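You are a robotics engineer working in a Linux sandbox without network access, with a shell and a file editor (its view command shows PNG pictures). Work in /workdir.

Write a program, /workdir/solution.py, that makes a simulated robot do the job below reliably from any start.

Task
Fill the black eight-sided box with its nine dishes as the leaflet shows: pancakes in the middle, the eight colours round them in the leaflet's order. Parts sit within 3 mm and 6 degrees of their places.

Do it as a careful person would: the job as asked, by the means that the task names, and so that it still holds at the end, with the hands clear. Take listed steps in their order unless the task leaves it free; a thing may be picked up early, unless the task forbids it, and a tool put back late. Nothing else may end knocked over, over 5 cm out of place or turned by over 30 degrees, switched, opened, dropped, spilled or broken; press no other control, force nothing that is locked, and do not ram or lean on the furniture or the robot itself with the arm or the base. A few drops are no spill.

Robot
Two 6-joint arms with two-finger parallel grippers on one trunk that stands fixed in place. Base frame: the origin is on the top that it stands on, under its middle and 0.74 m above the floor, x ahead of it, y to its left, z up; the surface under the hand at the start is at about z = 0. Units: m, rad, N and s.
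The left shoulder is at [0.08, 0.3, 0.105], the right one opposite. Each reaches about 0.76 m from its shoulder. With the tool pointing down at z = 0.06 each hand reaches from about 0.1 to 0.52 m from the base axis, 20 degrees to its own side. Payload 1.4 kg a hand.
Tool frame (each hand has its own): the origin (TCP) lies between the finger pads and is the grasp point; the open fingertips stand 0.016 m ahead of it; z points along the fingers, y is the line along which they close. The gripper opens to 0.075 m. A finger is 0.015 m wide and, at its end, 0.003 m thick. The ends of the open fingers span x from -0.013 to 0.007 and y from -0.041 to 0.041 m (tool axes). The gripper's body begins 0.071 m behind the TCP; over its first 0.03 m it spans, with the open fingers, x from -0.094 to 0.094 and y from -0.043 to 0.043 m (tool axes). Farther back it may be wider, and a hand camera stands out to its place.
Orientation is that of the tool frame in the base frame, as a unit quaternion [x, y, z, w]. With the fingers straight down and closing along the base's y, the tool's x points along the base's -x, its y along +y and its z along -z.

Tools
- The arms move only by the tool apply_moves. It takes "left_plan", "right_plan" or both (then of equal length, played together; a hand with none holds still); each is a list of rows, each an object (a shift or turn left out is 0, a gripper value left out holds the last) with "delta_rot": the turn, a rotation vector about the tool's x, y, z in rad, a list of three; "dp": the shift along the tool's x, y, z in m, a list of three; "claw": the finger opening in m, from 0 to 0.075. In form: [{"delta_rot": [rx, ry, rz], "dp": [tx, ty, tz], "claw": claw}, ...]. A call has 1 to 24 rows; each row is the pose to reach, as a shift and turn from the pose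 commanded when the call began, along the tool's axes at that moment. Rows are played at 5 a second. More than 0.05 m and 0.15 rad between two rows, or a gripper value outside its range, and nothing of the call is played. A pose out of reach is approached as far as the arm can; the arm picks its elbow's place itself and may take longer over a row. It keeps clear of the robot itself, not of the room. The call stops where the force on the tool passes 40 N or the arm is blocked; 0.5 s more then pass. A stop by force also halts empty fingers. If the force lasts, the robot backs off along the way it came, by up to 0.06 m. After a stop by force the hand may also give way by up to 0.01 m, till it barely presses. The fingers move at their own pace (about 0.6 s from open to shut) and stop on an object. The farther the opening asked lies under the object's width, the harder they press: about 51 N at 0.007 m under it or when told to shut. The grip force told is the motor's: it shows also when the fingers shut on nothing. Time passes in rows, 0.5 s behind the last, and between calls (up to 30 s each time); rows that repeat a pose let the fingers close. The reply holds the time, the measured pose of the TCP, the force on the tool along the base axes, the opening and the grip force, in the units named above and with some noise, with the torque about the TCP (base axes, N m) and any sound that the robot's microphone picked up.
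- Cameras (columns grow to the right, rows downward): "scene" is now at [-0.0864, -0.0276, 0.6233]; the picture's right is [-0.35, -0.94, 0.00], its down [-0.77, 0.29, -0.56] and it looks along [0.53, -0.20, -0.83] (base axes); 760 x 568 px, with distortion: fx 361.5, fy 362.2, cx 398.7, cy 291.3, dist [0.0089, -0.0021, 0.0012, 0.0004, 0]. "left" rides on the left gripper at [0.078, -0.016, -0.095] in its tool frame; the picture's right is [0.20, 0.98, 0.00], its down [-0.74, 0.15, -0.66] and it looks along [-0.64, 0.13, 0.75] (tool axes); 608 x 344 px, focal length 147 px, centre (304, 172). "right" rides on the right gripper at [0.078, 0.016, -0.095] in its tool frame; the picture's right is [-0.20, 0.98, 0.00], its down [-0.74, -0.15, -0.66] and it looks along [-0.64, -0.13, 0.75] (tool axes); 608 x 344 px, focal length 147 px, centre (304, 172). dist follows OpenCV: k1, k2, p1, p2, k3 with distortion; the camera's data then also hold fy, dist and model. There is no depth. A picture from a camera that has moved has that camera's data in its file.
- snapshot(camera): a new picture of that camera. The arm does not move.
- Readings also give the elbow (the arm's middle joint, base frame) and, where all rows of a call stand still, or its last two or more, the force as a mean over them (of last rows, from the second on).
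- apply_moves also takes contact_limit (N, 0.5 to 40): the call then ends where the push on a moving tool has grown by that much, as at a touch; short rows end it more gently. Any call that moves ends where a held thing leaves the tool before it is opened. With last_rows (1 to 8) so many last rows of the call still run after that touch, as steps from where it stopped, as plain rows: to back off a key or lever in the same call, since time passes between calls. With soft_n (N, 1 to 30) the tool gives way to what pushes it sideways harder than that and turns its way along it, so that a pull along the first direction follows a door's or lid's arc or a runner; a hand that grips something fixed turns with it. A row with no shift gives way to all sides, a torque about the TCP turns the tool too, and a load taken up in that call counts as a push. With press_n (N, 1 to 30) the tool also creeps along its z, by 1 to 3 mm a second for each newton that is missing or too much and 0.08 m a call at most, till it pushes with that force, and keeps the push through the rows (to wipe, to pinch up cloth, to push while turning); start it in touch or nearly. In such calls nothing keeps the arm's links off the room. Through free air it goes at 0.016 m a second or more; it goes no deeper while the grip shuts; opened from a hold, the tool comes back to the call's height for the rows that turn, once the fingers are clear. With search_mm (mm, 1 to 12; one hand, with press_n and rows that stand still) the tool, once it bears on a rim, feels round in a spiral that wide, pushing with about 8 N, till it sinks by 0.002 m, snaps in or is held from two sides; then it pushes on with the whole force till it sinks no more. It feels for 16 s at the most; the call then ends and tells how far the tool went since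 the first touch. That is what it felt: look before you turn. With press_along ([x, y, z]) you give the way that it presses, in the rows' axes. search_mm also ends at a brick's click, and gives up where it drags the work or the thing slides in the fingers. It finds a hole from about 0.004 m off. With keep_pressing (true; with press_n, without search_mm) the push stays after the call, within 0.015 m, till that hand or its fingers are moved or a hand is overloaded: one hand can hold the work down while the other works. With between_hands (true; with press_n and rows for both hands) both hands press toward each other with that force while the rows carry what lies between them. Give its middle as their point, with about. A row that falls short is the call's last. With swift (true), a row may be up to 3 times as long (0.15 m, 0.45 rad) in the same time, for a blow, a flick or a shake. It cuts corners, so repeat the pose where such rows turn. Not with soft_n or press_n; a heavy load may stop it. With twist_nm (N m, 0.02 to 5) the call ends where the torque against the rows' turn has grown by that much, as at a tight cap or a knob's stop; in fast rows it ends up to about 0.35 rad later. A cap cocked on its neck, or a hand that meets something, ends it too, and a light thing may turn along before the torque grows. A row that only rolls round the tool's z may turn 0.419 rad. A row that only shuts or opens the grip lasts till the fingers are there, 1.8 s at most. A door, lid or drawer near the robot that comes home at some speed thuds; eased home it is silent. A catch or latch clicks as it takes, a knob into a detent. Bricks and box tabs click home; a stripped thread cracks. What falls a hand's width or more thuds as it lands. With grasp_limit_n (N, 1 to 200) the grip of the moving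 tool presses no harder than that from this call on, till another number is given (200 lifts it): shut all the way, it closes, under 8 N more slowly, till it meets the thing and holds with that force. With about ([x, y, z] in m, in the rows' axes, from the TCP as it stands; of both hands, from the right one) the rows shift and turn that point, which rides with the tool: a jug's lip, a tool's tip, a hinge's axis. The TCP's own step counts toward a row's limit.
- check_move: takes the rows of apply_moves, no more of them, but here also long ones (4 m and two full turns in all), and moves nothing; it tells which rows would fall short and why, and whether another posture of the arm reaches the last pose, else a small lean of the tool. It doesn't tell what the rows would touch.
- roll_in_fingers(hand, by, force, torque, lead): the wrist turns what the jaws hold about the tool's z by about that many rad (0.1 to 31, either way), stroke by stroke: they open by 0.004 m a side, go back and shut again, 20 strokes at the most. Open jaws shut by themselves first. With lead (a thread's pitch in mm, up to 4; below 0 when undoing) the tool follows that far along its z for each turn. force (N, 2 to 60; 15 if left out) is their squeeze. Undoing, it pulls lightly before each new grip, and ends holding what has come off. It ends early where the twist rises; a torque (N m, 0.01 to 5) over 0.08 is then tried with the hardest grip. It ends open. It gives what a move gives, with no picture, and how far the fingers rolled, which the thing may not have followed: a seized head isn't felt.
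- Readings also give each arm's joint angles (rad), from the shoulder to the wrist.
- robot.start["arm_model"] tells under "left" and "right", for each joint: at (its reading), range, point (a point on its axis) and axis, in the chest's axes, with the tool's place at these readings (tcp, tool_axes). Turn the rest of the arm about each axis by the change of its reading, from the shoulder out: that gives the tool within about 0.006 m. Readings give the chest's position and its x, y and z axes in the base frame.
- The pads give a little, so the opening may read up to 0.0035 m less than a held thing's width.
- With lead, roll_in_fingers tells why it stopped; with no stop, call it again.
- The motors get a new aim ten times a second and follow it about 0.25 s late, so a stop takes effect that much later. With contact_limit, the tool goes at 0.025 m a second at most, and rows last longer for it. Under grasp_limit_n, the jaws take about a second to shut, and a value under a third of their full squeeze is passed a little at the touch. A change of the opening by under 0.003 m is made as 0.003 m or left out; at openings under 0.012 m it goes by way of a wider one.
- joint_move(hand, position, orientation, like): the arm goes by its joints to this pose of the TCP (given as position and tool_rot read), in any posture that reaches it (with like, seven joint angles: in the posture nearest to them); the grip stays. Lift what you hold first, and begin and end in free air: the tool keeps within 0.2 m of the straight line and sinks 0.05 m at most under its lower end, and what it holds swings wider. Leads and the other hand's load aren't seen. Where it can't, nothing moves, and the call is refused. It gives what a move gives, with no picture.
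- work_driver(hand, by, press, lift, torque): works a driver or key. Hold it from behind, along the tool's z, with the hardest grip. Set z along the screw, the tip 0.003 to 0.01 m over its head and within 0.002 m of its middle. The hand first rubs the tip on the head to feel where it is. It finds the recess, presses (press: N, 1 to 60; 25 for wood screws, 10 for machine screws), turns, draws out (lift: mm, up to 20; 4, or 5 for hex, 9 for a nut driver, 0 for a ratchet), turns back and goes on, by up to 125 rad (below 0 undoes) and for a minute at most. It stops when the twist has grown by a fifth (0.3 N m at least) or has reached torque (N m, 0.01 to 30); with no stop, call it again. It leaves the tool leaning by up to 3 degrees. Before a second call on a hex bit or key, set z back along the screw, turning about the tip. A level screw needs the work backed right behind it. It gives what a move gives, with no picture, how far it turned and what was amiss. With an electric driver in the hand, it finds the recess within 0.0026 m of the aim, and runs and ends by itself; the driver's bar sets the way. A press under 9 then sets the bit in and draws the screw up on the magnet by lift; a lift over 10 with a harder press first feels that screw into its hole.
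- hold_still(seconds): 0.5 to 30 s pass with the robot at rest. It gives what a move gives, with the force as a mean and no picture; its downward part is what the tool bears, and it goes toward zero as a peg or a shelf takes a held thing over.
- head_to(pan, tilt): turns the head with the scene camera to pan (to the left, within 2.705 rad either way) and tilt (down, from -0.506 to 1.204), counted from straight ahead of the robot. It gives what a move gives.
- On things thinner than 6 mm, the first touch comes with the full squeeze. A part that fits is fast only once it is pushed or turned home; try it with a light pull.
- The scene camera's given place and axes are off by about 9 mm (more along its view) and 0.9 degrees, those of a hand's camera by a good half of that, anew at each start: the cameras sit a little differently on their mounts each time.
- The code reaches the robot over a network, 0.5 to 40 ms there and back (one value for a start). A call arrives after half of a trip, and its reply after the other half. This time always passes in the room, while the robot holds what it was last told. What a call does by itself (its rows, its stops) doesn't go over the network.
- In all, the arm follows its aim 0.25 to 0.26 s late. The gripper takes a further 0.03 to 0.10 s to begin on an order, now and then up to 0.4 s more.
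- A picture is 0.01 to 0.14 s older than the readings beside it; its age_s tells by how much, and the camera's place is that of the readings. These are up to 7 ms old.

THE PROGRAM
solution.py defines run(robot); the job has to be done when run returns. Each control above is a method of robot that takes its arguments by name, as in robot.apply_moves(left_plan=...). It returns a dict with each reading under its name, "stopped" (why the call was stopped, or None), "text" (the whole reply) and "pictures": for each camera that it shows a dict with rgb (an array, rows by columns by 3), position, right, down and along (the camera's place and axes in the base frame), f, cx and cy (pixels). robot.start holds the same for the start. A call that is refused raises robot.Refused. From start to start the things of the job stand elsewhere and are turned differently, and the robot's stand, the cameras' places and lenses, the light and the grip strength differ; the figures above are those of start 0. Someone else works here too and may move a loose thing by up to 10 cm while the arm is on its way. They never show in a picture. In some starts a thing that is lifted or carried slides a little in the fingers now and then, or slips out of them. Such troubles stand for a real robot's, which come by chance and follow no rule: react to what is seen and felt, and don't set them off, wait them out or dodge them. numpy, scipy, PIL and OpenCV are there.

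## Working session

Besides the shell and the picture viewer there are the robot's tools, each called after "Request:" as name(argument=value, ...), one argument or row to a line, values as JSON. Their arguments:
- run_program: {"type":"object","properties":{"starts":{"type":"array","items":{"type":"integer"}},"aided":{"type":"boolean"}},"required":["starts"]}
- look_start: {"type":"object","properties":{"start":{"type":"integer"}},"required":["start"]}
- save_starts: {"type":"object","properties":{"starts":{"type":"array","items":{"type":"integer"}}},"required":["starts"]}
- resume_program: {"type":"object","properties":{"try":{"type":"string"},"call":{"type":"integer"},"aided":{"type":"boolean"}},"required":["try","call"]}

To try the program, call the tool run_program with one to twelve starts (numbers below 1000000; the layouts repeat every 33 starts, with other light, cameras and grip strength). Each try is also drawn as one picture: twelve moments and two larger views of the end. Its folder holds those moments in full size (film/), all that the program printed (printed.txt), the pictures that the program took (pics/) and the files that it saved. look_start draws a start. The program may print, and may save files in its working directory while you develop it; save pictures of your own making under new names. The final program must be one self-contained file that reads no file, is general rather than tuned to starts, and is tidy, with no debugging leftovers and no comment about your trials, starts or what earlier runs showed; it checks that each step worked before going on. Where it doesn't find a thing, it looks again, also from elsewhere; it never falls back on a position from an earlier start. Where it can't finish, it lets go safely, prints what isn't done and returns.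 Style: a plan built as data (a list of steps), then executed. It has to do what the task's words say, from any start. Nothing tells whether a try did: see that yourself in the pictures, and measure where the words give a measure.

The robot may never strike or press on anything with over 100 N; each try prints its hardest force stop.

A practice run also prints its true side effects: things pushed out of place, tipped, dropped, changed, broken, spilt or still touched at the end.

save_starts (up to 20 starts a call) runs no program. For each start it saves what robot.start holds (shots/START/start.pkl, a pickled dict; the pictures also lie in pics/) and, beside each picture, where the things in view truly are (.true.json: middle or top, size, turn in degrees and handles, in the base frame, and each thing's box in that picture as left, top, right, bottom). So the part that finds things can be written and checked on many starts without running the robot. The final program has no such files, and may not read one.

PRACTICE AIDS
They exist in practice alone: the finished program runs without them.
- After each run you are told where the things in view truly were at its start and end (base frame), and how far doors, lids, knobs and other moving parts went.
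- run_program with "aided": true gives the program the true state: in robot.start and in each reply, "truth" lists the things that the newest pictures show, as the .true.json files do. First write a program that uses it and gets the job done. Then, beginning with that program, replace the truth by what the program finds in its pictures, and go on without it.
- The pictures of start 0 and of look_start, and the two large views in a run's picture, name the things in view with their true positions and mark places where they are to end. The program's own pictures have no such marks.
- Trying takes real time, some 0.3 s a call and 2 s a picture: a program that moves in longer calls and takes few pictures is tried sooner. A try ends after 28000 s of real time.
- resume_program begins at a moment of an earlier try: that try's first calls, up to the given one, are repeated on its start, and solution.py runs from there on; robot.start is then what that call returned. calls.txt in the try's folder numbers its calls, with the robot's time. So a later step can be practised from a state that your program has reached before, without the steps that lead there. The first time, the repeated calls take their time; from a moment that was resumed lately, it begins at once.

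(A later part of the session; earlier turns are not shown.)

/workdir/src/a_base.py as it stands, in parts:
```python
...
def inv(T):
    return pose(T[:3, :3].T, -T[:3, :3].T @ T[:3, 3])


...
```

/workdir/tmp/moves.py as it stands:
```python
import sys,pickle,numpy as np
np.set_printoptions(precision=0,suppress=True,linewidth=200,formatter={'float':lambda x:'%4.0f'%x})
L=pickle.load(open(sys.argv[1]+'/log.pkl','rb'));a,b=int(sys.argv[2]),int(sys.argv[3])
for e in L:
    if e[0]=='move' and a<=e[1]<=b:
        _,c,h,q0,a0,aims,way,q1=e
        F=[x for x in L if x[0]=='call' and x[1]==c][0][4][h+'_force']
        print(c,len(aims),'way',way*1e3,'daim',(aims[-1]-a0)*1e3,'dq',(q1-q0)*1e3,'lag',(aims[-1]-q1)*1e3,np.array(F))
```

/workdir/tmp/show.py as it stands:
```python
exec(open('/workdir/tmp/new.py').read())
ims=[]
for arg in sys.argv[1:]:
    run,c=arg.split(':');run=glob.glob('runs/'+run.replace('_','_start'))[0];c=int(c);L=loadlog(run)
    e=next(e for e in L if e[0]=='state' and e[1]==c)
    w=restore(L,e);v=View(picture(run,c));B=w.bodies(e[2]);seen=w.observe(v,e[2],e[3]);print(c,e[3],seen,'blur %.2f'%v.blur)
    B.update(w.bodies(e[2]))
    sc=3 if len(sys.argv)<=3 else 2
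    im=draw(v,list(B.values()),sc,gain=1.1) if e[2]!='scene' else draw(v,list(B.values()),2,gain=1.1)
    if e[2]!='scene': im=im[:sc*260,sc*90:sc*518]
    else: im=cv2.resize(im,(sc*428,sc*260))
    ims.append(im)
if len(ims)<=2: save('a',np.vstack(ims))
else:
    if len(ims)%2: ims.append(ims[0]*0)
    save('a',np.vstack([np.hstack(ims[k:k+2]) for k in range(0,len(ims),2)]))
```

View /workdir/start0/pics/000_scene.png

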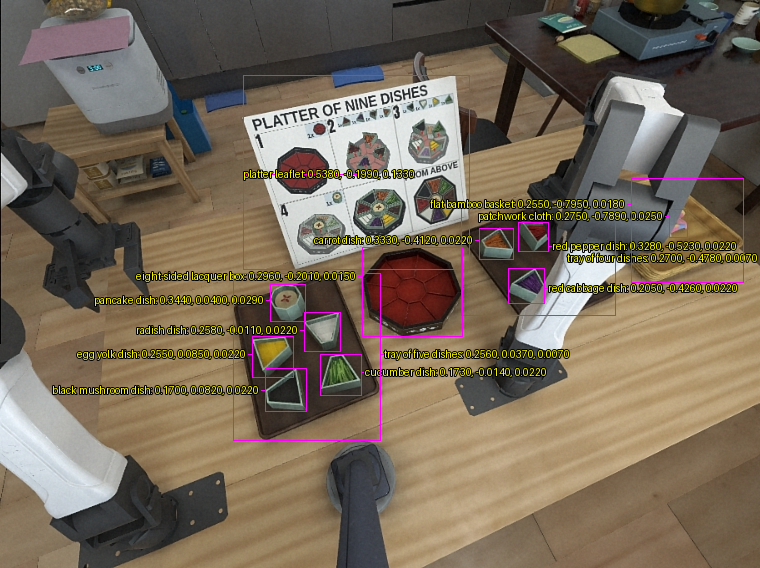

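```bash
cd /workdir && export OMP_NUM_THREADS=1; cat tmp/new.py; python3 tmp/moves.py runs/008_start13 122 190; grep -v "search\|cannot find" runs/008_start13/notes.txt | sed -n '48,120p'
```

```text
import sys,os,pickle,json,time,glob; os.chdir('/workdir')
for f in sorted(glob.glob('src/[a-y]_*.py')): exec(compile(open(f).read(),f,'exec'))
np.set_printoptions(precision=2,suppress=True,linewidth=220)
def allthings(i):
    d={}
    for j in ([i,i+33] if i<3 else [i]):
        for c in ['scene','left','right']:
            for t in json.load(open(f'shots/{j}/pics/000_{c}.true.json'))['things']: d[t['name'].replace(' dish','') if t['name'].endswith(' dish') else t['name']]=t
    return d
def save(name,im): cv2.imwrite('tmp/'+name+'.png',im[...,::-1])
def draw(view,bodies,scale=3,crop=None,gain=1.2):
    im=cv2.resize(np.clip(view.rgb*gain,0,255).astype(np.uint8),None,fx=scale,fy=scale,interpolation=cv2.INTER_CUBIC)
    for i in range(len(bodies)):
        E=Edges(view,[bodies[i]]+bodies[:i]+bodies[i+1:])
        if E.length:
            for m in E.middle[E.gain>=.5]: cv2.circle(im,tuple(np.round(((m+.5)*scale-.5)*16).astype(int)),12,(255,0,255),-1,cv2.LINE_AA,4)
    if crop: im=im[crop[1]*scale:crop[3]*scale,crop[0]*scale:crop[2]*scale]
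    return im
from PIL import Image
def loadlog(run): return pickle.load(open(run+'/log.pkl','rb'))
def picture(run,call,cam):
    p=json.load(open(f'{run}/pics/{call:03d}_{cam}.json'));p=dict(p.get('camera',p)) if isinstance(p.get('camera'),dict) else p
    p['rgb']=np.array(Image.open(f'{run}/pics/{call:03d}_{cam}.png').convert('RGB'));return p
def restore(L,e):
    w=World(L[0][1]);s=e[4]
    w.value=dict(s['value']);w.carrier=dict(s['carrier']);w.lost=set(s['lost']);w.joints=dict(s['joints']);w.width=dict(s['width']);w.cov=s['cov'].astype(float)
    w.cov+=np.eye(len(w.cov))*1e-11
    return w
def picture(run,call,cam=None):
    calls=[int(l.split()[0]) for l in open(run+'/calls.txt') if 'snapshot' in l]
    files=sorted((f for f in glob.glob(run+'/pics/*.png') if not os.path.basename(f).startswith('000')),key=lambda f:int(os.path.basename(f).split('_')[0]))
    f=files[calls.index(call)]
    p=json.load(open(f[:-4]+'.json'));p['rgb']=np.array(Image.open(f).convert('RGB'));p['file']=f;return p
123 7 way [   2    2    6   -6    2    3] daim [   8   24   64  -59   -1   16] dq [   6    6   60  -63    1    6] lag [   4    9   -4    6    7    8] [  -0   -0    1]
124 1 way [   0   -5    0    0    0    0] daim [   0  -26    0    0    0    0] dq [   2   -4    0    0   -0    0] lag [   2  -13   -5    6    7    8] [   3    2   -0]
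125 1 way [   0    0    0    0    4    0] daim [   0    0    0    0    2    0] dq [  -1    0   -0   -0    0   -0] lag [   2  -13   -5    6    9    8] [   3    0   -2]
127 1 way [   0   -3    0   -5    0    6] daim [   0   -3    0  -10    0    4] dq [   0   -2   -2   -2    4   10] lag [   1  -13   -4   -3    4    1] [   3   -0   -1]
128 1 way [   0    0    0    0   -4   -7] daim [   0    0    0    0  -11  -11] dq [  -0    0   -1    1   -5   -4] lag [   2  -13   -3   -4   -2   -6] [   0    1   -1]
130 1 way [   0    0    0   -4    0   -4] daim [   0    0    0   -2    0   -2] dq [  -1   -0   -3   -7   -1   -2] lag [   1  -11   -4    2   -1   -7] [   2    1   -1]
131 1 way [   0    4    0    6    0    0] daim [   0   23    0    9    0    0] dq [  -1    2   -0    6    0   -2] lag [   1   10   -4    5   -1   -5] [  -1   -0   -0]
133 7 way [   2    4    4   -7    2    2] daim [   6   28   48  -65   11   14] dq [   3   34   27  -41    1    7] lag [   4    6   14  -20    8    2] [  -0   -1    3]
134 1 way [   0    7    0   -9    4    0] daim [   0    9    0   -2    2    0] dq [  -0    0    0    0    0   -0] lag [   4   14   14  -22   10    2] [   0   -0    3]
135 1 way [   0    6    0   -8    0  -10] daim [   0    2    0   -2    0  -16] dq [   1    0    0   -0   -0   -9] lag [   4   16   14  -23   10   -5] [  -1   -1    5]
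136 1 way [   0    6    0   -9    4    6] daim [   0    2    0   -2    2   15] dq [  -0   -1    1   -1    0    2] lag [   4   19   13  -25   12    8] [  -0   -0    5]
137 1 way [   0    6    0   -8    4    0] daim [   0    2    0   -2    2    0] dq [   5    0    0   -0    9    5] lag [  -2   20   13  -26    5    3] [   0   -0    5]
138 1 way [   0    7    0   -8    4    0] daim [   0    2    0   18    2    0] dq [  -4   -1    1   -1    0   -0] lag [   3   23   12   -8    7    3] [  -1   -1    6]
139 1 way [   0    6    0   -9   -3    0] daim [   0    2    0   -2  -12    0] dq [   5   -1    1   -1   -0    0] lag [  -2   26   10   -9   -5    3] [   2    1    7]
141 1 way [   0    8    0  -13    5    6] daim [   0  -12    0   -5   14    9] dq [  -0    0   -3   -0    3    8] lag [  -2   15   11  -14    6    3] [   0    0    7]
142 1 way [   0   10    0   -9    0   -7] daim [   0    2    0   -2    0  -14] dq [  -1    0    0    0    0   -5] lag [  -1   17   10  -16    6   -6] [   2    0    6]
143 1 way [   0    9    0  -10    0    0] daim [   0    2    0   -2    0    0] dq [  -0   -0    0    0    0   -0] lag [  -1   19   10  -18    6   -6] [   0    0    6]
144 1 way [   0    9    0  -10    0    0] daim [   0    2    0   -2    0    0] dq [  -0    0   -0   -0    0   -0] lag [  -0   21   10  -20    5   -6] [   2    0    7]
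145 1 way [   0    9    0  -11    0    3] daim [   0    2    0   -2    0   13] dq [  -0    0   -0   -0    0    5] lag [   0   23   11  -21    5    2] [   1    1    7]
146 1 way [   0    9    0  -10    0    0] daim [   0    2    0   -2    0    0] dq [   0    0    0    0    0    0] lag [   0   25   11  -23    5    2] [   0   -1    7]
149 9 way [   0   -2  -14   16    0    0] daim [   0  -71 -167  210    0    0] dq [  -1  -33 -145  177   -1   -2] lag [   1  -14  -12    9    6    4] [   1   -0   -3]
150 1 way [  -7   11  -19    4    0   -8] daim [ -10   32  -17    1    0  -16] dq [  -6   15  -23    8   -0   -5] lag [  -3    4   -6    2    6   -7] [  -3   -0   -2]
152 7 way [  -2    3    6   -8   -2   -3] daim [  -3    6   72  -71  -10   -4] dq [  -5    4   57  -65   -6   -8] lag [  -2    7    4   -3    1   -4] [  -1    1    0]
154 1 way [   0   -3    0   -5    0   -5] daim [   0  -23    0   -3    0   -5] dq [   0  -11    8  -10   -1   -6] lag [  -2   -4   -7    4    1   -4] [   2    1   -0]
156 1 way [   0    0    0   -7    0    0] daim [   0    0    0  -11    0    0] dq [  -1   -1   -1  -13   -1   -1] lag [  -2   -3  -10    6    1   -4] [   3    1   -0]
157 1 way [   0    0    0    8    0    0] daim [   0    0    0    7    0    0] dq [  -1    0   -1   10   -0    0] lag [  -1   -3   -9    3    1   -4] [  -1   -0   -1]
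159 6 way [   2    3    6   -7    0    2] daim [  10   19   62  -54    0   14] dq [   6    9   51  -48   -1    8] lag [   2    9   -1   -2    1    3] [   0   -0    0]
160 1 way [   0    0    0   -8    0    0] daim [   0    0    0   -5    0    0] dq [   0    0    4   -9   -0   -0] lag [   2    9   -5    2    1    3] [   1    0    0]
161 1 way [   0   -6    0    0    0   -4] daim [   0  -26    0    0    0  -12] dq [   1   -8    4   -6    0   -4] lag [   0   -9   -9    8    1   -5] [   4    2    0]
163 1 way [   0    0    0   -3   -5    0] daim [   0    0    0  -10   -7    0] dq [  -2    1   -3   -0   -6   -4] lag [   2   -9   -8   -3   -1   -3] [   2    1   -2]
165 1 way [   0    0    0   -4    0    8] daim [   0    0    0   -2    0   15] dq [   1   -0   -3   -6    1    7] lag [   0   -8   -8    2   -3    5] [   3    1   -0]
166 1 way [   0    0    0    6    0    0] daim [   0    0    0    9    0    0] dq [   1   -6    1    0   -0    0] lag [  -1   -2  -10   10   -3    5] [   2    2   -0]
167 1 way [   0    6    0    4    0   -5] daim [   0   15    0    2    0  -14] dq [  -2    3   -1    8    0   -3] lag [   1   10   -9    4   -3   -6] [  -1   -0    0]
168 1 way [   0    0    0   -3    0    4] daim [   0    0    0   -6    0   14] dq [   0    2   -0   -0   -0    3] lag [   0    8   -9   -2   -3    5] [  -2   -0   -0]
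169 1 way [   0    0    0   -3    0    0] daim [   0    0    0   -2    0    0] dq [   1    3   -0   -0   -0    0] lag [  -0    5   -8   -4   -3    5] [  -1   -0   -1]
171 1 way [   0    0    0   -6    0   -3] daim [   0    0    0   -2    0  -12] dq [  -2    2   -1  -14   -3   -6] lag [   2    6  -10    7    0   -2] [   1    0    1]
172 1 way [   0    0    0   10    0    0] daim [   0    0    0    7    0    0] dq [   0    1   -1   11   -0    0] lag [   1    5  -10    3    1   -2] [  -4   -1   -1]
174 7 way [   2    4    3   -6    3    3] daim [   4   33   49  -59   11   13] dq [   2   23   32  -45    5    6] lag [   3   17    3   -9    5    4] [   1    0    4]
175 1 way [   0    9    0  -10    0   -5] daim [   0    2    0   -2    0  -13] dq [   0    0    0   -0   -0   -2] lag [   3   19    3  -11    5   -8] [  -0   -0    4]
176 1 way [   0    9    0  -10    0   -3] daim [   0    2    0   -2    0   -2] dq [   0   -0    0    0   -0   -7] lag [   2   21    3  -13    6   -3] [   0    0    4]
177 1 way [   0    9    0  -11    3   10] daim [   0    2    0   -2    2   16] dq [  -1    1   -1    0    1    6] lag [   3   22    4  -15    7    7] [  -1   -1    4]
178 1 way [   0    9    0  -10    0    0] daim [   0    2    0   -2    0    0] dq [   0    0    0    0    0    0] lag [   3   24    4  -17    7    7] [  -1   -1    4]
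179 1 way [   0    9    0  -10    0    0] daim [   0    2    0   -2    0    0] dq [  -0    0   -0   -0    0   -0] lag [   3   26    4  -19    7    7] [  -3   -1    5]
180 1 way [   0    8    0  -10    0    0] daim [   0   -9    0   -2    0    0] dq [  -0    3   -5    4    0    0] lag [   3   14    9  -26    7    7] [   0    1    4]
182 1 way [   0    8    0  -13    0    0] daim [   0    2    0   -2    0    0] dq [  -0    2   -5    1   -1   -1] lag [   3   15    9  -27    7    7] [   1    0    5]
183 1 way [   0   10    0   -9    0    0] daim [   0    4    0   19    0    0] dq [   0    2   -2    2   -0   -0] lag [   3   17   10  -11    7    8] [  -2   -0    4]
184 1 way [   0    9    0  -10    0    0] daim [   0    2    0   -2    0    0] dq [   0   -1    1   -2   -0    0] lag [   3   20    9  -11    7    7] [  -2   -0    6]
185 1 way [   0    9    0  -10    0    0] daim [   0    2    0   -2    0    0] dq [   1    1   -1    2    0   -0] lag [   2   21   10  -15    7    8] [  -1   -1    4]
186 1 way [   0    9    0  -11    5    8] daim [   0    2    0   -2    2    4] dq [   0   15   -0  -13    2    5] lag [   1    8   11   -4    7    7] [  -1   -1    2]
187 1 way [   0   -5    0    3    3    0] daim [   0  -24    0   12    2    0] dq [  -0   -1    0    2    1    0] lag [   2  -15   10    6    8    7] [   2    1    0]
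190 10 way [   0   -2  -13   15    0    0] daim [   0  -39 -168  190    0    0] dq [  -4  -43 -150  188   -2   -0] lag [   5   -7  -15   10    3    5] [   2    1   -1]
[214 373s] PICK red cabbage right lean 0 at [ 305.38 -388.48    5.09]
[219 385s]   steer 3.3/3.4 [-0.41  3.3  -0.24 -0.08  0.    0.23] calls 2
[226 391s]   steer 1.2/1.4 [-0.83  0.48  0.69 -0.28  0.08 -0.03] calls 7
[227 393s]   grip 0.04 0.0542
[229 396s] LOWER red cabbage True [ 233.74 -169.61] in hand [-3.09 -0.02  0.97] lean 0.4
[242 416s]   steer 1.2/1.2 [-0.4  -0.98  0.03  0.17 -0.48  0.13] calls 10
[244 420s]   steer 0.9/1.0 [-0.9   0.02 -0.18 -0.02 -0.13 -0.05] calls 2
[246 423s]   steer 0.3/1.2 [ 0.01 -0.23 -0.11  0.09 -0.05 -0.13] calls 2
[247 426s]   grip 0.065 0.0652
[249 428s] RELEASED red cabbage box [0.79 0.09 0.19] True
[377 1179s]   no fit left egg yolk ['0.75', '0.72', '0.19'] 365
[377 1179s]   LOSE ('egg yolk',)
[386 1205s] CAL left offsets [ -1.49   4.56  19.52  18.46   4.55 -66.68] base [ 7.34  0.63  3.26  6.37 -4.58  0.72] mount [ 2.73  0.26  1.3  -5.36  3.62 -1.84]
[401 1272s] PICK radish left lean 0 at [407.63 124.9    4.91]
[406 1300s]   steer 2.5/3.4 [-0.49 -2.2   1.11 -0.28  0.19  0.15] calls 2
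[417 1312s]   steer 1.3/1.4 [ 0.07 -1.25 -0.22  0.    0.02  0.14] calls 11
[418 1314s]   grip 0.04 0.0542
[420 1317s] LOWER radish False [323.21  39.9 ] in hand [-4.69  0.06 -0.45] lean 0.3
[424 1326s]   steer 0.7/2.0 [ 0.04 -0.35  0.61 -0.06 -0.11 -0.11] calls 2
[426 1328s]   steer 0.5/1.5 [ 0.36 -0.03  0.27 -0.09 -0.09 -0.21] calls 2
[427 1331s]   grip 0.065 0.0652
[429 1334s] RELEASED radish table [184.25   5.09  67.2 ] False
[429 1334s] PICK radish right lean 0 at [323.01  39.86   4.94]
[435 1352s]   steer 1.1/3.4 [ 0.01 -0.41  1.01 -0.07 -0.1   0.11] calls 2
[437 1354s]   steer 0.9/1.4 [ 0.62 -0.56 -0.05 -0.    0.15 -0.17] calls 2
[438 1357s]   grip 0.04 0.0542
[440 1360s] LOWER radish True [ 255.09 -131.41] in hand [-4.49 -0.02 -0.36] lean 0.7
[447 1375s]   steer 1.1/1.2 [-0.07 -1.09 -0.12  0.04 -0.09  0.19] calls 4
[451 1381s]   steer 0.9/1.0 [0.8  0.23 0.06 0.17 0.05 0.04] calls 4
[454 1386s]   steer 0.8/1.2 [-0.54 -0.53 -0.09 -0.18  0.16 -0.19] calls 3
[455 1388s]   grip 0.065 0.0652
[457 1391s] RELEASED radish box [1.2  0.12 0.06] True
[457 1391s] PICK egg yolk left lean 0 at [318.61 120.27   5.27]
[462 1408s]   steer 0.9/3.4 [ 0.27  0.78  0.21  0.1   0.09 -0.19] calls 2
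[464 1410s]   steer 1.1/1.4 [-0.    0.38 -1.01 -0.06  0.18 -0.01] calls 2
[465 1412s]   grip 0.04 0.054
[467 1415s] LOWER egg yolk False [323.17  39.77] in hand [-3.84  0.13 -0.83] lean 0.5
[471 1425s]   steer 1.1/2.0 [ 0.22 -0.82 -0.74  0.03 -0.07  0.14] calls 2
[473 1428s]   steer 0.7/1.5 [ 0.16 -0.35 -0.63 -0.05 -0.05 -0.03] calls 2
[474 1430s]   grip 0.065 0.065
[476 1433s] RELEASED egg yolk table [264.4    4.88 157.65] False
[476 1433s] PICK egg yolk right lean 0 at [322.68  40.06   5.09]
[482 1451s]   steer 1.5/2.4 [ 0.73 -1.29  0.01 -0.1  -0.07  0.05] calls 2
[485 1454s]   steer 0.7/1.4 [ 0.51 -0.09  0.43  0.11  0.06  0.02] calls 3
[486 1457s]   grip 0.04 0.0542
[488 1460s] LOWER egg yolk True [ 244.66 -212.61] in hand [-4.23  0.01  0.21] lean 0.3
[502 1488s]   steer 1.3/1.2 [-1.08 -0.04  0.63 -0.06 -0.1  -0.17] calls 10
[514 1506s]   steer 1.0/1.0 [-0.8   0.07  0.35  0.11 -0.2   0.35] calls 12
[519 1514s]   steer 0.8/1.2 [-0.8  -0.17  0.07  0.16 -0.08  0.06] calls 5
[520 1518s]   grip 0.065 0.0652
[522 1521s] RELEASED egg yolk box [1.7  0.1  0.45] True
[522 1521s] PICK cucumber right lean 0 at [270.96  28.43   5.03]
[527 1542s]   steer 1.2/3.4 [ 0.9  -0.42 -0.71  0.09 -0.04 -0.11] calls 2
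[529 1544s]   steer 0.9/1.4 [ 0.21 -0.24 -0.86  0.1  -0.02 -0.14] calls 2
[530 1546s]   grip 0.04 0.0542
[532 1549s] LOWER cucumber False [293.28  33.72] in hand [-4.08  0.11 -0.63] lean 0.4
[543 1567s]   steer 2.2/2.0 [-0.96  1.91  0.35  0.01  0.31  0.47] calls 9
[551 1576s]   steer 1.8/1.5 [-1.01  1.06  0.94  0.16  0.21 -0.13] calls 8
[552 1578s]   grip 0.065 0.0652
[554 1581s] RELEASED cucumber table [259.26   4.77  82.38] False
[554 1581s] PICK cucumber right lean 0 at [294.24  33.73   5.24]
[559 1594s]   steer 2.0/3.4 [ 1.93 -0.01  0.54  0.05  0.04  0.22] calls 2
[566 1601s]   steer 1.1/1.4 [0.43 0.09 0.93 0.19 0.22 0.11] calls 7
[567 1603s]   grip 0.04 0.0542
[569 1606s] LOWER cucumber True [ 326.87 -223.46] in hand [-0.62 -0.03  1.15] lean 0.4
[575 1619s]   steer 1.0/1.2 [-0.04  0.67  0.62  0.14 -0.21  0.09] calls 3
[580 1626s]   steer 0.9/1.0 [ 0.33  0.81  0.17 -0.12 -0.13 -0.11] calls 5
[583 1632s]   steer 0.7/1.2 [ 0.07  0.47 -0.47  0.26  0.02  0.19] calls 3
[584 1635s]   grip 0.065 0.0652
[586 1638s] RELEASED cucumber box [0.83 0.01 0.58] True
[586 1638s] PICK black mushroom left lean 0 at [234.17 127.87   5.05]
[590 1648s]   steer 0.6/3.4 [-0.33  0.11 -0.44  0.09  0.08 -0.16] calls 2
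[592 1650s]   steer 0.9/1.4 [ 0.12  0.85  0.32  0.06  0.09 -0.13] calls 2
```

```bash
cd /workdir && export OMP_NUM_THREADS=1; python3 tmp/show.py 008_13:147 008_13:13 
```

```text
147 ('carrot', 'box') {'beef', 'box', 'carrot'} blur 0.94
13 () {'black mushroom', 'box', 'egg yolk', 'cucumber'} blur 0.78Traceback (most recent call last):
  File "/workdir/tmp/show.py", line 9, in <module>
    im=draw(v,list(B.values()),sc,gain=1.1) if e[2]!='scene' else draw(v,list(B.values()),2,gain=1.1)
                                                                  ~~~~^^^^^^^^^^^^^^^^^^^^^^^^^^^^^^^
  File "<string>", line 14, in draw
  File "src/b_vision.py", line 61, in __init__
    keep = np.nonzero(view.shows(points) & ((uv > own.min(0) - 9) & (uv < own.max(0) + 9)).all(1))[0]
                                                  ~~~~~~~^^^
    return umr_minimum(a, axis, None, out, keepdims, initial, where)
ValueError: zero-size array to reduction operation minimum which has no identity
```

```bash
cd /workdir && export OMP_NUM_THREADS=1; sed -i 's/B=w.bodies(e\[2\]);seen/B={k:b for k,b in w.bodies(e[2]).items() if b[0].gain.max()>0};seen/; s/B.update(w.bodies(e\[2\]))/B.update({k:b for k,b in w.bodies(e[2]).items() if b[0].gain.max()>0})/' tmp/show.py; python3 tmp/show.py 008_13:147 008_13:181; cat tmp/held.py; python3 tmp/held.py runs/008_start13 110 192
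```

```text
147 ('carrot', 'box') {'carrot', 'box', 'beef'} blur 0.94
181 ('carrot', 'box') {'carrot', 'box', 'beef'} blur 0.94
# held dish: my lean / height vs truth, and the fit's miss; also truth jumps
import sys,pickle,numpy as np
np.set_printoptions(precision=1,suppress=True,linewidth=200,formatter={'float':lambda x:'%5.1f'%x})
L=pickle.load(open(sys.argv[1]+'/log.pkl','rb'));a,b=(int(sys.argv[2]),int(sys.argv[3])) if len(sys.argv)>2 else (0,0)
M={(e[1],e[3]):e for e in L if e[0]=='measure'};last={};touched={}
for e in L:
    if e[0]=='seen':
        _,c,cam,W,T,seen,car=e
        for n,t in T.items():
            held=car.get(n) in('left','right')
            if held: touched[n]=c
            if n in last and not held and touched.get(n,0)<last[n][0] and (np.abs(np.subtract(t.get('centre',[0]*3),last[n][1].get('centre',[0]*3))).max()>0.0025 or abs(t.get('yaw',0)-last[n][1].get('yaw',0))>3): print('JUMP',n,last[n][0],c,last[n][1]['centre'],last[n][1].get('yaw'),t['centre'],t.get('yaw'),t.get('tilt'))
            last[n]=(c,t)
        for n in W:
            if a<=c<=b and car.get(n) in ('left','right') and n in T:
                P=W[n];m=M.get((c,n));top=0.0467 if n=='pancake' else .0328
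                print(c,n[-6:],'lean %.1f true %s'%(np.degrees(np.arccos(min(1,P[2,2]))),T[n]['tilt']),'z %.1f true %.0f'%(P[2,3]*1e3,T[n]['foot_top_z'][0]*1e3),('q %.2f chi %.0f miss %s sd %s'%(m[4],m[5],m[6]*[1e3,1e3,1e3,57,57,57],m[7]*[1e3,1e3,1e3,57,57,57])) if m else '')
112 carrot lean 0.3 true 0 z 58.3 true 58 q 0.75 chi 1 miss [ -0.0  -0.5  -0.5  -0.1   0.4   0.5] sd [  0.4   0.3   0.3   0.5   0.8   0.4]
115 carrot lean 0.5 true 0 z 60.3 true 61 q 0.68 chi 5 miss [ -0.3   0.0  -0.6  -0.6   0.6  -0.1] sd [  0.4   0.3   0.3   0.5   0.8   0.4]
118 carrot lean 0.6 true 0 z 43.0 true 44 q 0.66 chi 1 miss [ -0.3   0.1  -0.2  -0.1   0.5   0.1] sd [  0.4   0.3   0.3   0.5   0.8   0.4]
120 carrot lean 0.3 true 1 z 43.6 true 44 q 0.66 chi 1 miss [  0.0   0.1  -0.3  -0.1   0.0  -0.0] sd [  0.4   0.3   0.3   0.5   0.8   0.4]
122 carrot lean 0.4 true 1 z 44.4 true 45 q 0.67 chi 0 miss [ -0.1   0.0  -0.1  -0.1   0.1   0.0] sd [  0.4   0.3   0.3   0.5   0.8   0.4]
126 carrot lean 0.3 true 1 z 28.5 true 29 q 0.70 chi 6 miss [ -0.3  -0.2   0.9   0.4   0.1   0.1] sd [  0.3   0.3   0.3   0.5   0.7   0.4]
129 carrot lean 0.6 true 1 z 29.7 true 30 q 0.72 chi 1 miss [ -0.2  -0.1   0.3   0.0   0.2   0.0] sd [  0.3   0.3   0.3   0.5   0.7   0.4]
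132 carrot lean 0.6 true 1 z 29.8 true 30 q 0.70 chi 0 miss [ -0.1  -0.0   0.1  -0.0   0.1  -0.0] sd [  0.3   0.3   0.3   0.5   0.7   0.4]
140 carrot lean 0.4 true 1 z 13.5 true 14 q 0.74 chi 5 miss [ -0.0   0.4   0.4   0.8   0.0   0.3] sd [  0.3   0.3   0.3   0.5   0.7   0.4]
147 carrot lean 0.3 true 1 z 13.7 true 14 q 0.74 chi 1 miss [ -0.1   0.2   0.2   0.4   0.1   0.1] sd [  0.3   0.3   0.3   0.5   0.7   0.4]
151 carrot lean 0.4 true 1 z 60.5 true 60 q 0.72 chi 7 miss [  0.2  -0.3  -0.5  -0.8  -0.2  -0.5] sd [  0.4   0.3   0.3   0.5   0.8   0.4]
153 carrot lean 0.4 true 1 z 43.7 true 44 q 0.71 chi 2 miss [  0.0  -0.2  -0.3  -0.4  -0.1  -0.3] sd [  0.3   0.3   0.3   0.5   0.7   0.4]
155 carrot lean 0.0 true 1 z 43.9 true 44 q 0.70 chi 1 miss [ -0.0   0.0  -0.4  -0.2   0.2  -0.1] sd [  0.3   0.3   0.3   0.5   0.8   0.4]
158 carrot lean 0.3 true 1 z 43.9 true 44 q 0.69 chi 1 miss [  0.1   0.0  -0.3  -0.2  -0.1  -0.1] sd [  0.4   0.3   0.3   0.5   0.8   0.4]
162 carrot lean 0.5 true 1 z 28.9 true 29 q 0.73 chi 2 miss [ -0.1  -0.1   0.5   0.2  -0.1   0.0] sd [  0.3   0.3   0.3   0.5   0.7   0.4]
164 carrot lean 0.6 true 1 z 28.9 true 29 q 0.72 chi 1 miss [ -0.2  -0.0   0.3   0.2   0.2   0.2] sd [  0.3   0.3   0.3   0.5   0.7   0.4]
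170 carrot lean 0.5 true 1 z 29.2 true 29 q 0.73 chi 0 miss [ -0.1  -0.0   0.2   0.1   0.1   0.1] sd [  0.3   0.3   0.3   0.5   0.7   0.4]
173 carrot lean 0.6 true 1 z 28.5 true 29 q 0.73 chi 0 miss [ -0.1  -0.0   0.1   0.1   0.1   0.1] sd [  0.3   0.3   0.3   0.5   0.7   0.4]
181 carrot lean 0.4 true 1 z 13.8 true 14 q 0.72 chi 2 miss [  0.1   0.3   0.2   0.6  -0.1   0.2] sd [  0.4   0.4   0.3   0.5   0.7   0.4]
188 carrot lean 0.3 true 1 z 8.9 true 9 q 0.73 chi 2 miss [  0.2   0.5  -0.1   0.6  -0.1   0.1] sd [  0.3   0.4   0.3   0.6   0.7   0.4]
```

View /workdir/tmp/a.png

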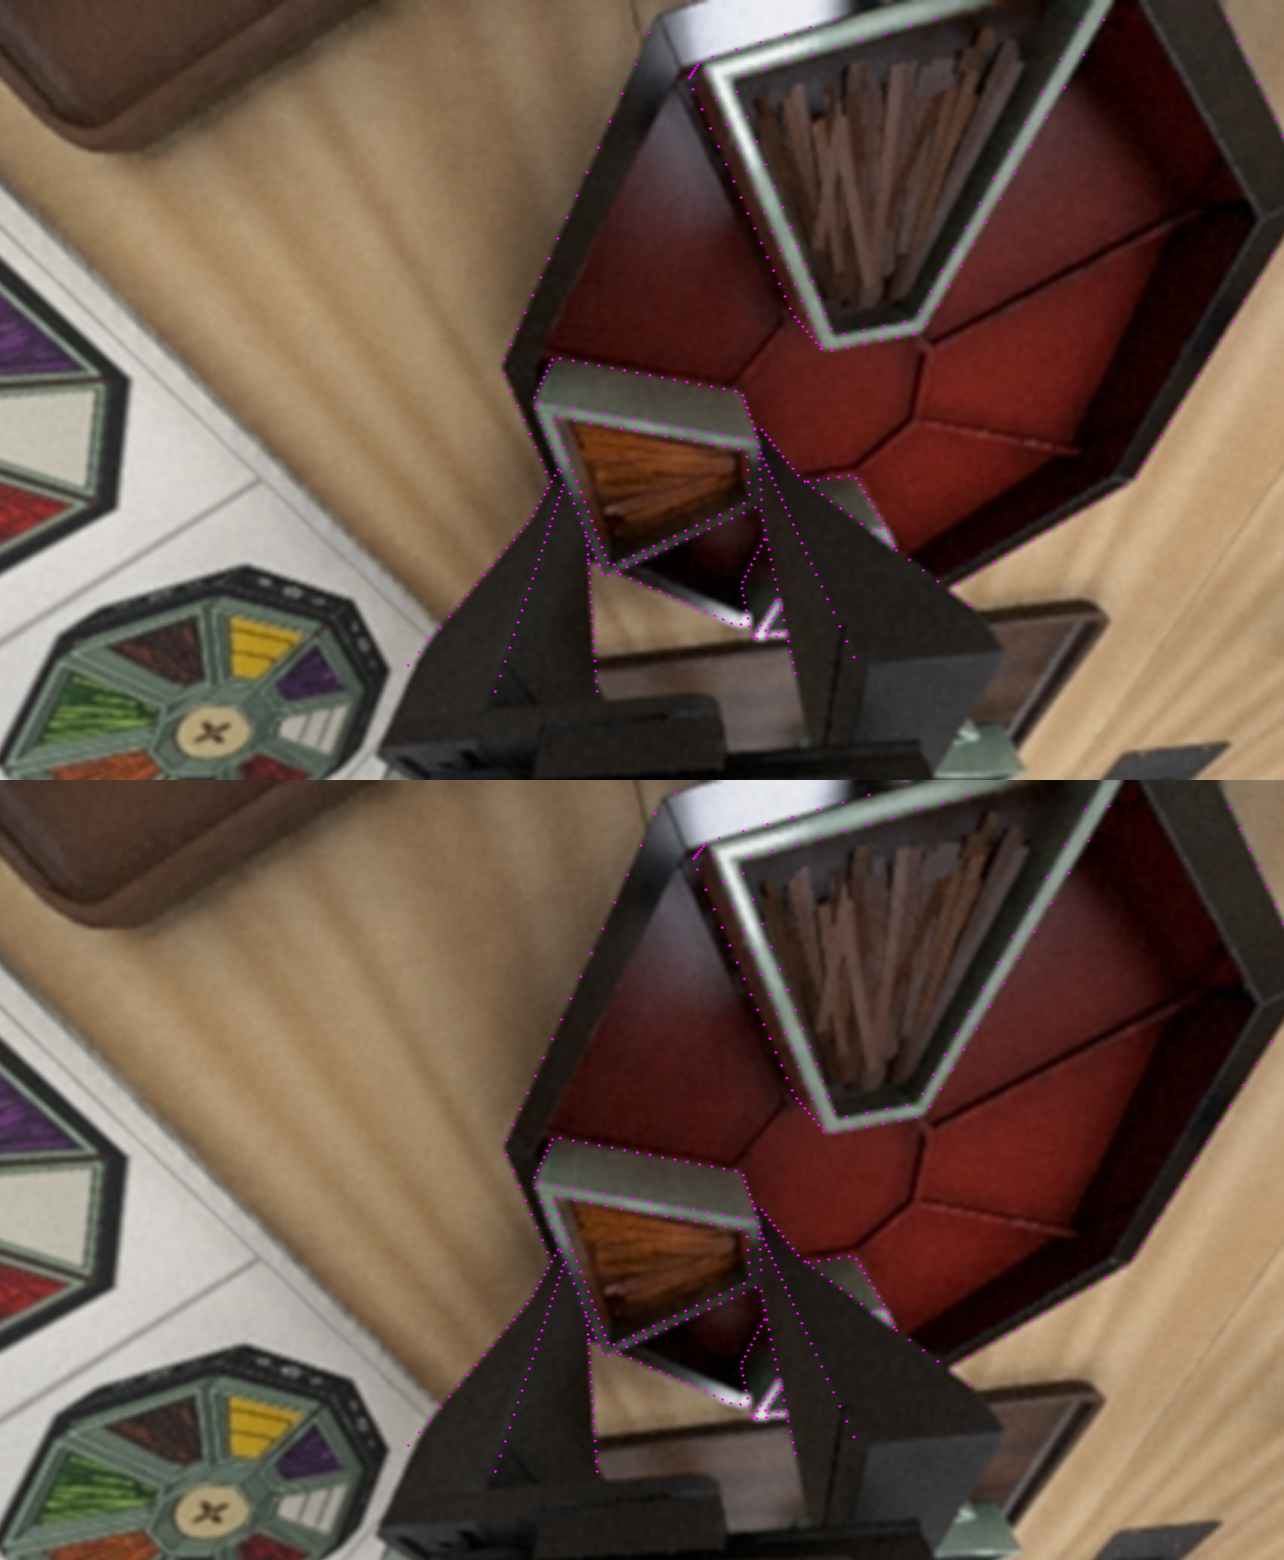

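```bash
cd /workdir && export OMP_NUM_THREADS=1; python3 - <<'E'
import pickle,numpy as np
L=pickle.load(open('runs/008_start13/log.pkl','rb'))
for e in L:
    if e[0]=='seen' and e[1] in (122,132,140,147,173,181,188,191):
        _,c,cam,W,T,seen,car=e
        b=np.array(T['box']['centre'][:2]);d=np.array(T['carrot']['centre'][:2])-b
        m=W['carrot'][:2,3]-W['box'][:2,3]
        print(c,'true r %.1f ang %.1f'%(np.hypot(*d)*1e3,np.degrees(np.arctan2(d[1],d[0]))),'mine r %.1f ang %.1f'%(np.hypot(*m)*1e3,np.degrees(np.arctan2(m[1],m[0]))),T['box'].get('yaw'),T['carrot'],T['box']['centre'])
E
# blocked cases over all runs
grep -h "steer" runs/008_*/notes.txt | awk '{print $4}' | sort | uniq -c | sort -k2 | awk '{printf "%s:%s ",$2,$1}'
```

```text
122 true r 59.4 ang -6.8 mine r 60.1 ang -7.0 -97.0 {'name': 'carrot dish', 'centre': [0.349, -0.187, 0.062], 'size': [0.068, 0.055, 0.033], 'yaw': -97.0, 'tilt': 1, 'foot_top_z': [0.045, 0.079]} [0.29, -0.18, 0.015]
132 true r 56.6 ang -8.1 mine r 57.2 ang -7.5 -97.0 {'name': 'carrot dish', 'centre': [0.346, -0.188, 0.047], 'size': [0.068, 0.055, 0.033], 'yaw': -98.0, 'tilt': 1, 'foot_top_z': [0.03, 0.064]} [0.29, -0.18, 0.015]
140 true r 55.6 ang -8.3 mine r 55.3 ang -7.9 -97.0 {'name': 'carrot dish', 'centre': [0.345, -0.188, 0.031], 'size': [0.068, 0.055, 0.033], 'yaw': -97.0, 'tilt': 1, 'foot_top_z': [0.014, 0.048]} [0.29, -0.18, 0.015]
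147 true r 55.6 ang -8.3 mine r 55.3 ang -8.2 -97.0 {'name': 'carrot dish', 'centre': [0.345, -0.188, 0.031], 'size': [0.068, 0.055, 0.033], 'yaw': -98.0, 'tilt': 1, 'foot_top_z': [0.014, 0.048]} [0.29, -0.18, 0.015]
173 true r 56.4 ang -7.1 mine r 56.4 ang -7.3 -97.0 {'name': 'carrot dish', 'centre': [0.346, -0.187, 0.046], 'size': [0.068, 0.055, 0.033], 'yaw': -97.0, 'tilt': 1, 'foot_top_z': [0.029, 0.063]} [0.29, -0.18, 0.015]
181 true r 55.6 ang -8.3 mine r 55.6 ang -8.6 -97.0 {'name': 'carrot dish', 'centre': [0.345, -0.188, 0.031], 'size': [0.068, 0.055, 0.033], 'yaw': -98.0, 'tilt': 1, 'foot_top_z': [0.014, 0.048]} [0.29, -0.18, 0.015]
188 true r 57.4 ang -7.0 mine r 57.9 ang -7.1 -97.0 {'name': 'carrot dish', 'centre': [0.347, -0.187, 0.026], 'size': [0.068, 0.055, 0.033], 'yaw': -98.0, 'tilt': 1, 'foot_top_z': [0.009, 0.043]} [0.29, -0.18, 0.015]
191 true r 57.4 ang -7.0 mine r 58.5 ang -7.6 -97.0 {'name': 'carrot dish', 'centre': [0.347, -0.187, 0.026], 'size': [0.068, 0.055, 0.033], 'yaw': -98.0, 'tilt': 0, 'foot_top_z': [0.009, 0.042]} [0.29, -0.18, 0.015]
0.2/1.0:1 0.2/1.2:1 0.2/3.4:2 0.3/1.0:4 0.3/1.2:3 0.3/1.4:1 0.4/1.0:1 0.4/1.2:3 0.4/1.4:1 0.4/3.4:1 0.5/1.0:6 0.5/1.2:9 0.5/1.4:2 0.5/1.5:1 0.6/1.0:5 0.6/1.2:10 0.6/1.4:7 0.6/2.0:1 0.6/3.4:4 0.7/1.0:5 0.7/1.2:14 0.7/1.4:6 0.7/1.5:2 0.7/2.0:1 0.7/3.4:5 0.8/1.0:8 0.8/1.2:15 0.8/1.4:5 0.8/1.5:3 0.8/3.4:8 0.9/1.0:8 0.9/1.2:8 0.9/1.4:15 0.9/1.5:2 0.9/2.0:1 0.9/3.4:4 1.0/1.0:5 1.0/1.2:8 1.0/1.4:6 1.0/2.0:1 1.0/3.4:4 1.1/1.2:11 1.1/1.4:9 1.1/1.5:2 1.1/2.0:2 1.1/3.4:6 1.2/1.0:1 1.2/1.2:6 1.2/1.4:5 1.2/3.4:5 1.3/1.0:1 1.3/1.2:2 1.3/1.4:6 1.3/1.5:2 1.3/2.0:3 1.3/3.4:3 1.4/1.4:1 1.4/3.4:1 1.5/1.0:1 1.5/1.5:1 1.5/2.0:1 1.5/2.4:1 1.5/3.4:1 1.6/2.0:2 1.6/3.4:3 1.7/1.2:1 1.7/1.5:1 1.7/2.0:1 1.7/3.4:2 1.8/1.5:1 1.8/2.0:1 1.8/3.4:3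 1.9/2.0:1 1.9/3.4:4 2.0/2.0:1 2.0/3.4:2 2.1/1.5:1 2.2/2.0:1 2.2/3.4:2 2.4/3.4:1 2.5/3.4:1 2.6/1.5:1 3.3/3.4:1 3.4/1.2:1 
```

```bash
cd /workdir && export OMP_NUM_THREADS=1; cat > tmp/low.py <<'E'
# poses of held dishes low in the box, relative to their cell
import pickle,numpy as np,glob,sys
out=[]
for run in sorted(glob.glob('runs/%s_*'%sys.argv[1])):
    try: L=pickle.load(open(run+'/log.pkl','rb'))
    except Exception: continue
    F={e[1]:e[4].get('right_force') for e in L if e[0]=='call'}
    for e in L:
        if e[0]=='seen':
            _,c,cam,W,T,seen,car=e[:7]
            for n in W:
                if car.get(n)=='right' and 'box' in W and n!='pancake':
                    P=np.linalg.inv(W['box'])@W[n]
                    if P[2,3]<0.02 and np.hypot(*P[:2,3])<0.08:
                        k=round(np.arctan2(P[1,3],P[0,3])/(np.pi/4))*np.pi/4
                        x=P[0,3]*np.cos(k)+P[1,3]*np.sin(k);y=-P[0,3]*np.sin(k)+P[1,3]*np.cos(k)
                        out.append((x*1e3,y*1e3,P[2,3]*1e3,run[5:],c,n,F.get(c-1)))
for o in sorted(out): print('%.1f %5.1f z %4.1f'%o[:3],*o[3:])
E
python3 tmp/low.py '00[78]' | awk 'NR<=22 || $4>12.2'
```

```text
55.3  -1.0 z 13.6 008_start13 147 carrot [0.2, -1.0, 7.1]
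55.3  -0.8 z 13.4 008_start13 140 carrot [1.5, 1.0, 7.3]
55.6  -1.4 z 13.7 008_start13 181 carrot [0.5, 0.7, 4.1]
55.8  -1.9 z 14.0 007_start1 315 black mushroom [-1.5, -0.6, 4.2]
55.9   0.2 z 14.7 007_start1 274 black mushroom [-0.1, 0.3, 6.6]
56.3   0.7 z 14.8 007_start1 281 black mushroom [0.4, -0.1, 5.3]
56.9   0.0 z 15.3 007_start1 308 black mushroom [-1.3, -1.4, 4.3]
57.2   0.8 z 11.9 008_start1 354 cucumber [0.8, -0.2, 2.0]
57.2  -0.8 z 11.3 008_start1 356 cucumber [-1.2, -0.3, 0.9]
57.5  -0.4 z 10.7 007_start1 339 black mushroom [0.0, -0.7, 1.2]
57.6   0.1 z 12.1 008_start1 300 radish [-0.6, -0.4, 1.8]
57.6   0.8 z 11.3 008_start21 262 radish [0.0, 0.7, 1.4]
57.6  -0.4 z 10.3 007_start0 40 red pepper [2.7, 1.7, -0.1]
57.7   0.3 z 12.1 008_start1 148 beef [0.3, 0.1, 1.9]
57.7  -0.4 z 10.6 008_start3 38 red pepper [-0.4, 0.2, 0.4]
57.8  -0.5 z 10.1 007_start3 109 red pepper [0.1, 0.8, 0.1]
57.8   0.6 z 10.0 007_start1 105 carrot [1.4, 0.6, -1.0]
57.8   0.1 z 11.3 007_start0 279 cucumber [-0.5, 0.4, 0.2]
57.9  -0.6 z 10.3 008_start1 190 black mushroom [0.3, 0.4, 0.4]
57.9  -0.9 z 10.2 008_start1 43 red pepper [-1.1, -0.3, 0.6]
57.9  -0.1 z  9.9 008_start8 48 red pepper [1.6, 1.6, -1.4]
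57.9  -0.6 z 12.0 007_start1 154 beef [-0.1, -0.6, 1.3]
58.1   0.4 z 15.0 007_start3 84 red pepper [-1.3, 0.5, 9.1]
58.1   0.3 z 15.3 007_start3 77 red pepper [1.3, 1.6, 9.4]
58.1   1.8 z 16.9 007_start3 49 red pepper [-0.3, -1.2, 10.0]
58.2   0.2 z 13.1 007_start1 199 black mushroom [-1.0, -2.2, 4.5]
58.3   0.4 z 13.2 007_start1 206 black mushroom [-0.2, -0.1, 3.8]
58.5   2.4 z 16.3 007_start3 56 red pepper [1.7, -0.7, 12.2]
```

```bash
cd /workdir && export OMP_NUM_THREADS=1; grep -n -B6 -A6 STOPPED runs/008_start21/notes.txt | cut -c1-330; python3 - <<'E'
import pickle,numpy as np
L=pickle.load(open('runs/008_start21/log.pkl','rb'))
for e in L:
    if e[0]=='call' and (314<=e[1]<=321 or 526<=e[1]<=532):
        h='right' if e[1]<400 else 'left'
        print(e[1],e[2],len(e[3].get(h+'_plan',[])),e[4]['t'],e[4][h+'_position'],e[4][h+'_width'],e[4]['stopped'])
E
```

```text
123-[295 662s]   grip 0.065 0.0653
124-[297 664s] RELEASED egg yolk table [237.08   5.28 175.43] False
125-[297 664s] PICK egg yolk right lean 0 at [295.05  74.7    5.15]
126-[303 682s]   steer 1.9/3.4 [-1.14  1.14 -0.97 -0.    0.08  0.01] calls 2
127-[317 696s]   steer 0.9/1.4 [-0.49 -0.49  0.39  0.13  0.11  0.28] calls 14
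128-[318 699s]   grip 0.04 0.0542
129:[319 701s] STOPPED stopped in row 9 (right hand): the held thing left the tool; the commanded pose is now the measured one | t: 701.4
130-left_position: [0.3607, 0.348, 0.1245]
131-left_tool_rot: [-0.073, 0.997, 0.009, 0.009]
132-left_force: [-0.3, -0.4, 0.3]
133-left_torque: [-0.01, -0.01, 0.02]
134-left_width: 0.0653
135-left_gripper_force: 0.0
--
200-[517 1074s] search right still lost ['egg yolk']
201-[518 1074s] search scene still lost []
202-[518 1074s] PICK pancake left lean 0 at [402.3   69.93   4.78]
203-[524 1106s]   steer 0.8/3.4 [ 0.3  -0.55  0.42  0.04  0.08  0.19] calls 2
204-[528 1110s]   steer 1.2/1.4 [-0.7   0.45 -0.79  0.12  0.19  0.1 ] calls 4
205-[529 1112s]   grip 0.04 0.055
206:[530 1115s] STOPPED stopped in row 7 (left hand): the held thing left the tool; the commanded pose is now the measured one | t: 1114.6
207-left_position: [0.401, 0.0603, 0.0911]
208-left_tool_rot: [-0.362, 0.932, -0.004, 0.015]
209-left_force: [-0.8, -0.2, -0.5]
210-left_torque: [0.01, 0.03, 0.01]
211-left_width: 0.04
212-left_gripper_force: 0.1Traceback (most recent call last):
  File "<stdin>", line 6, in <module>
KeyError: 't'
```

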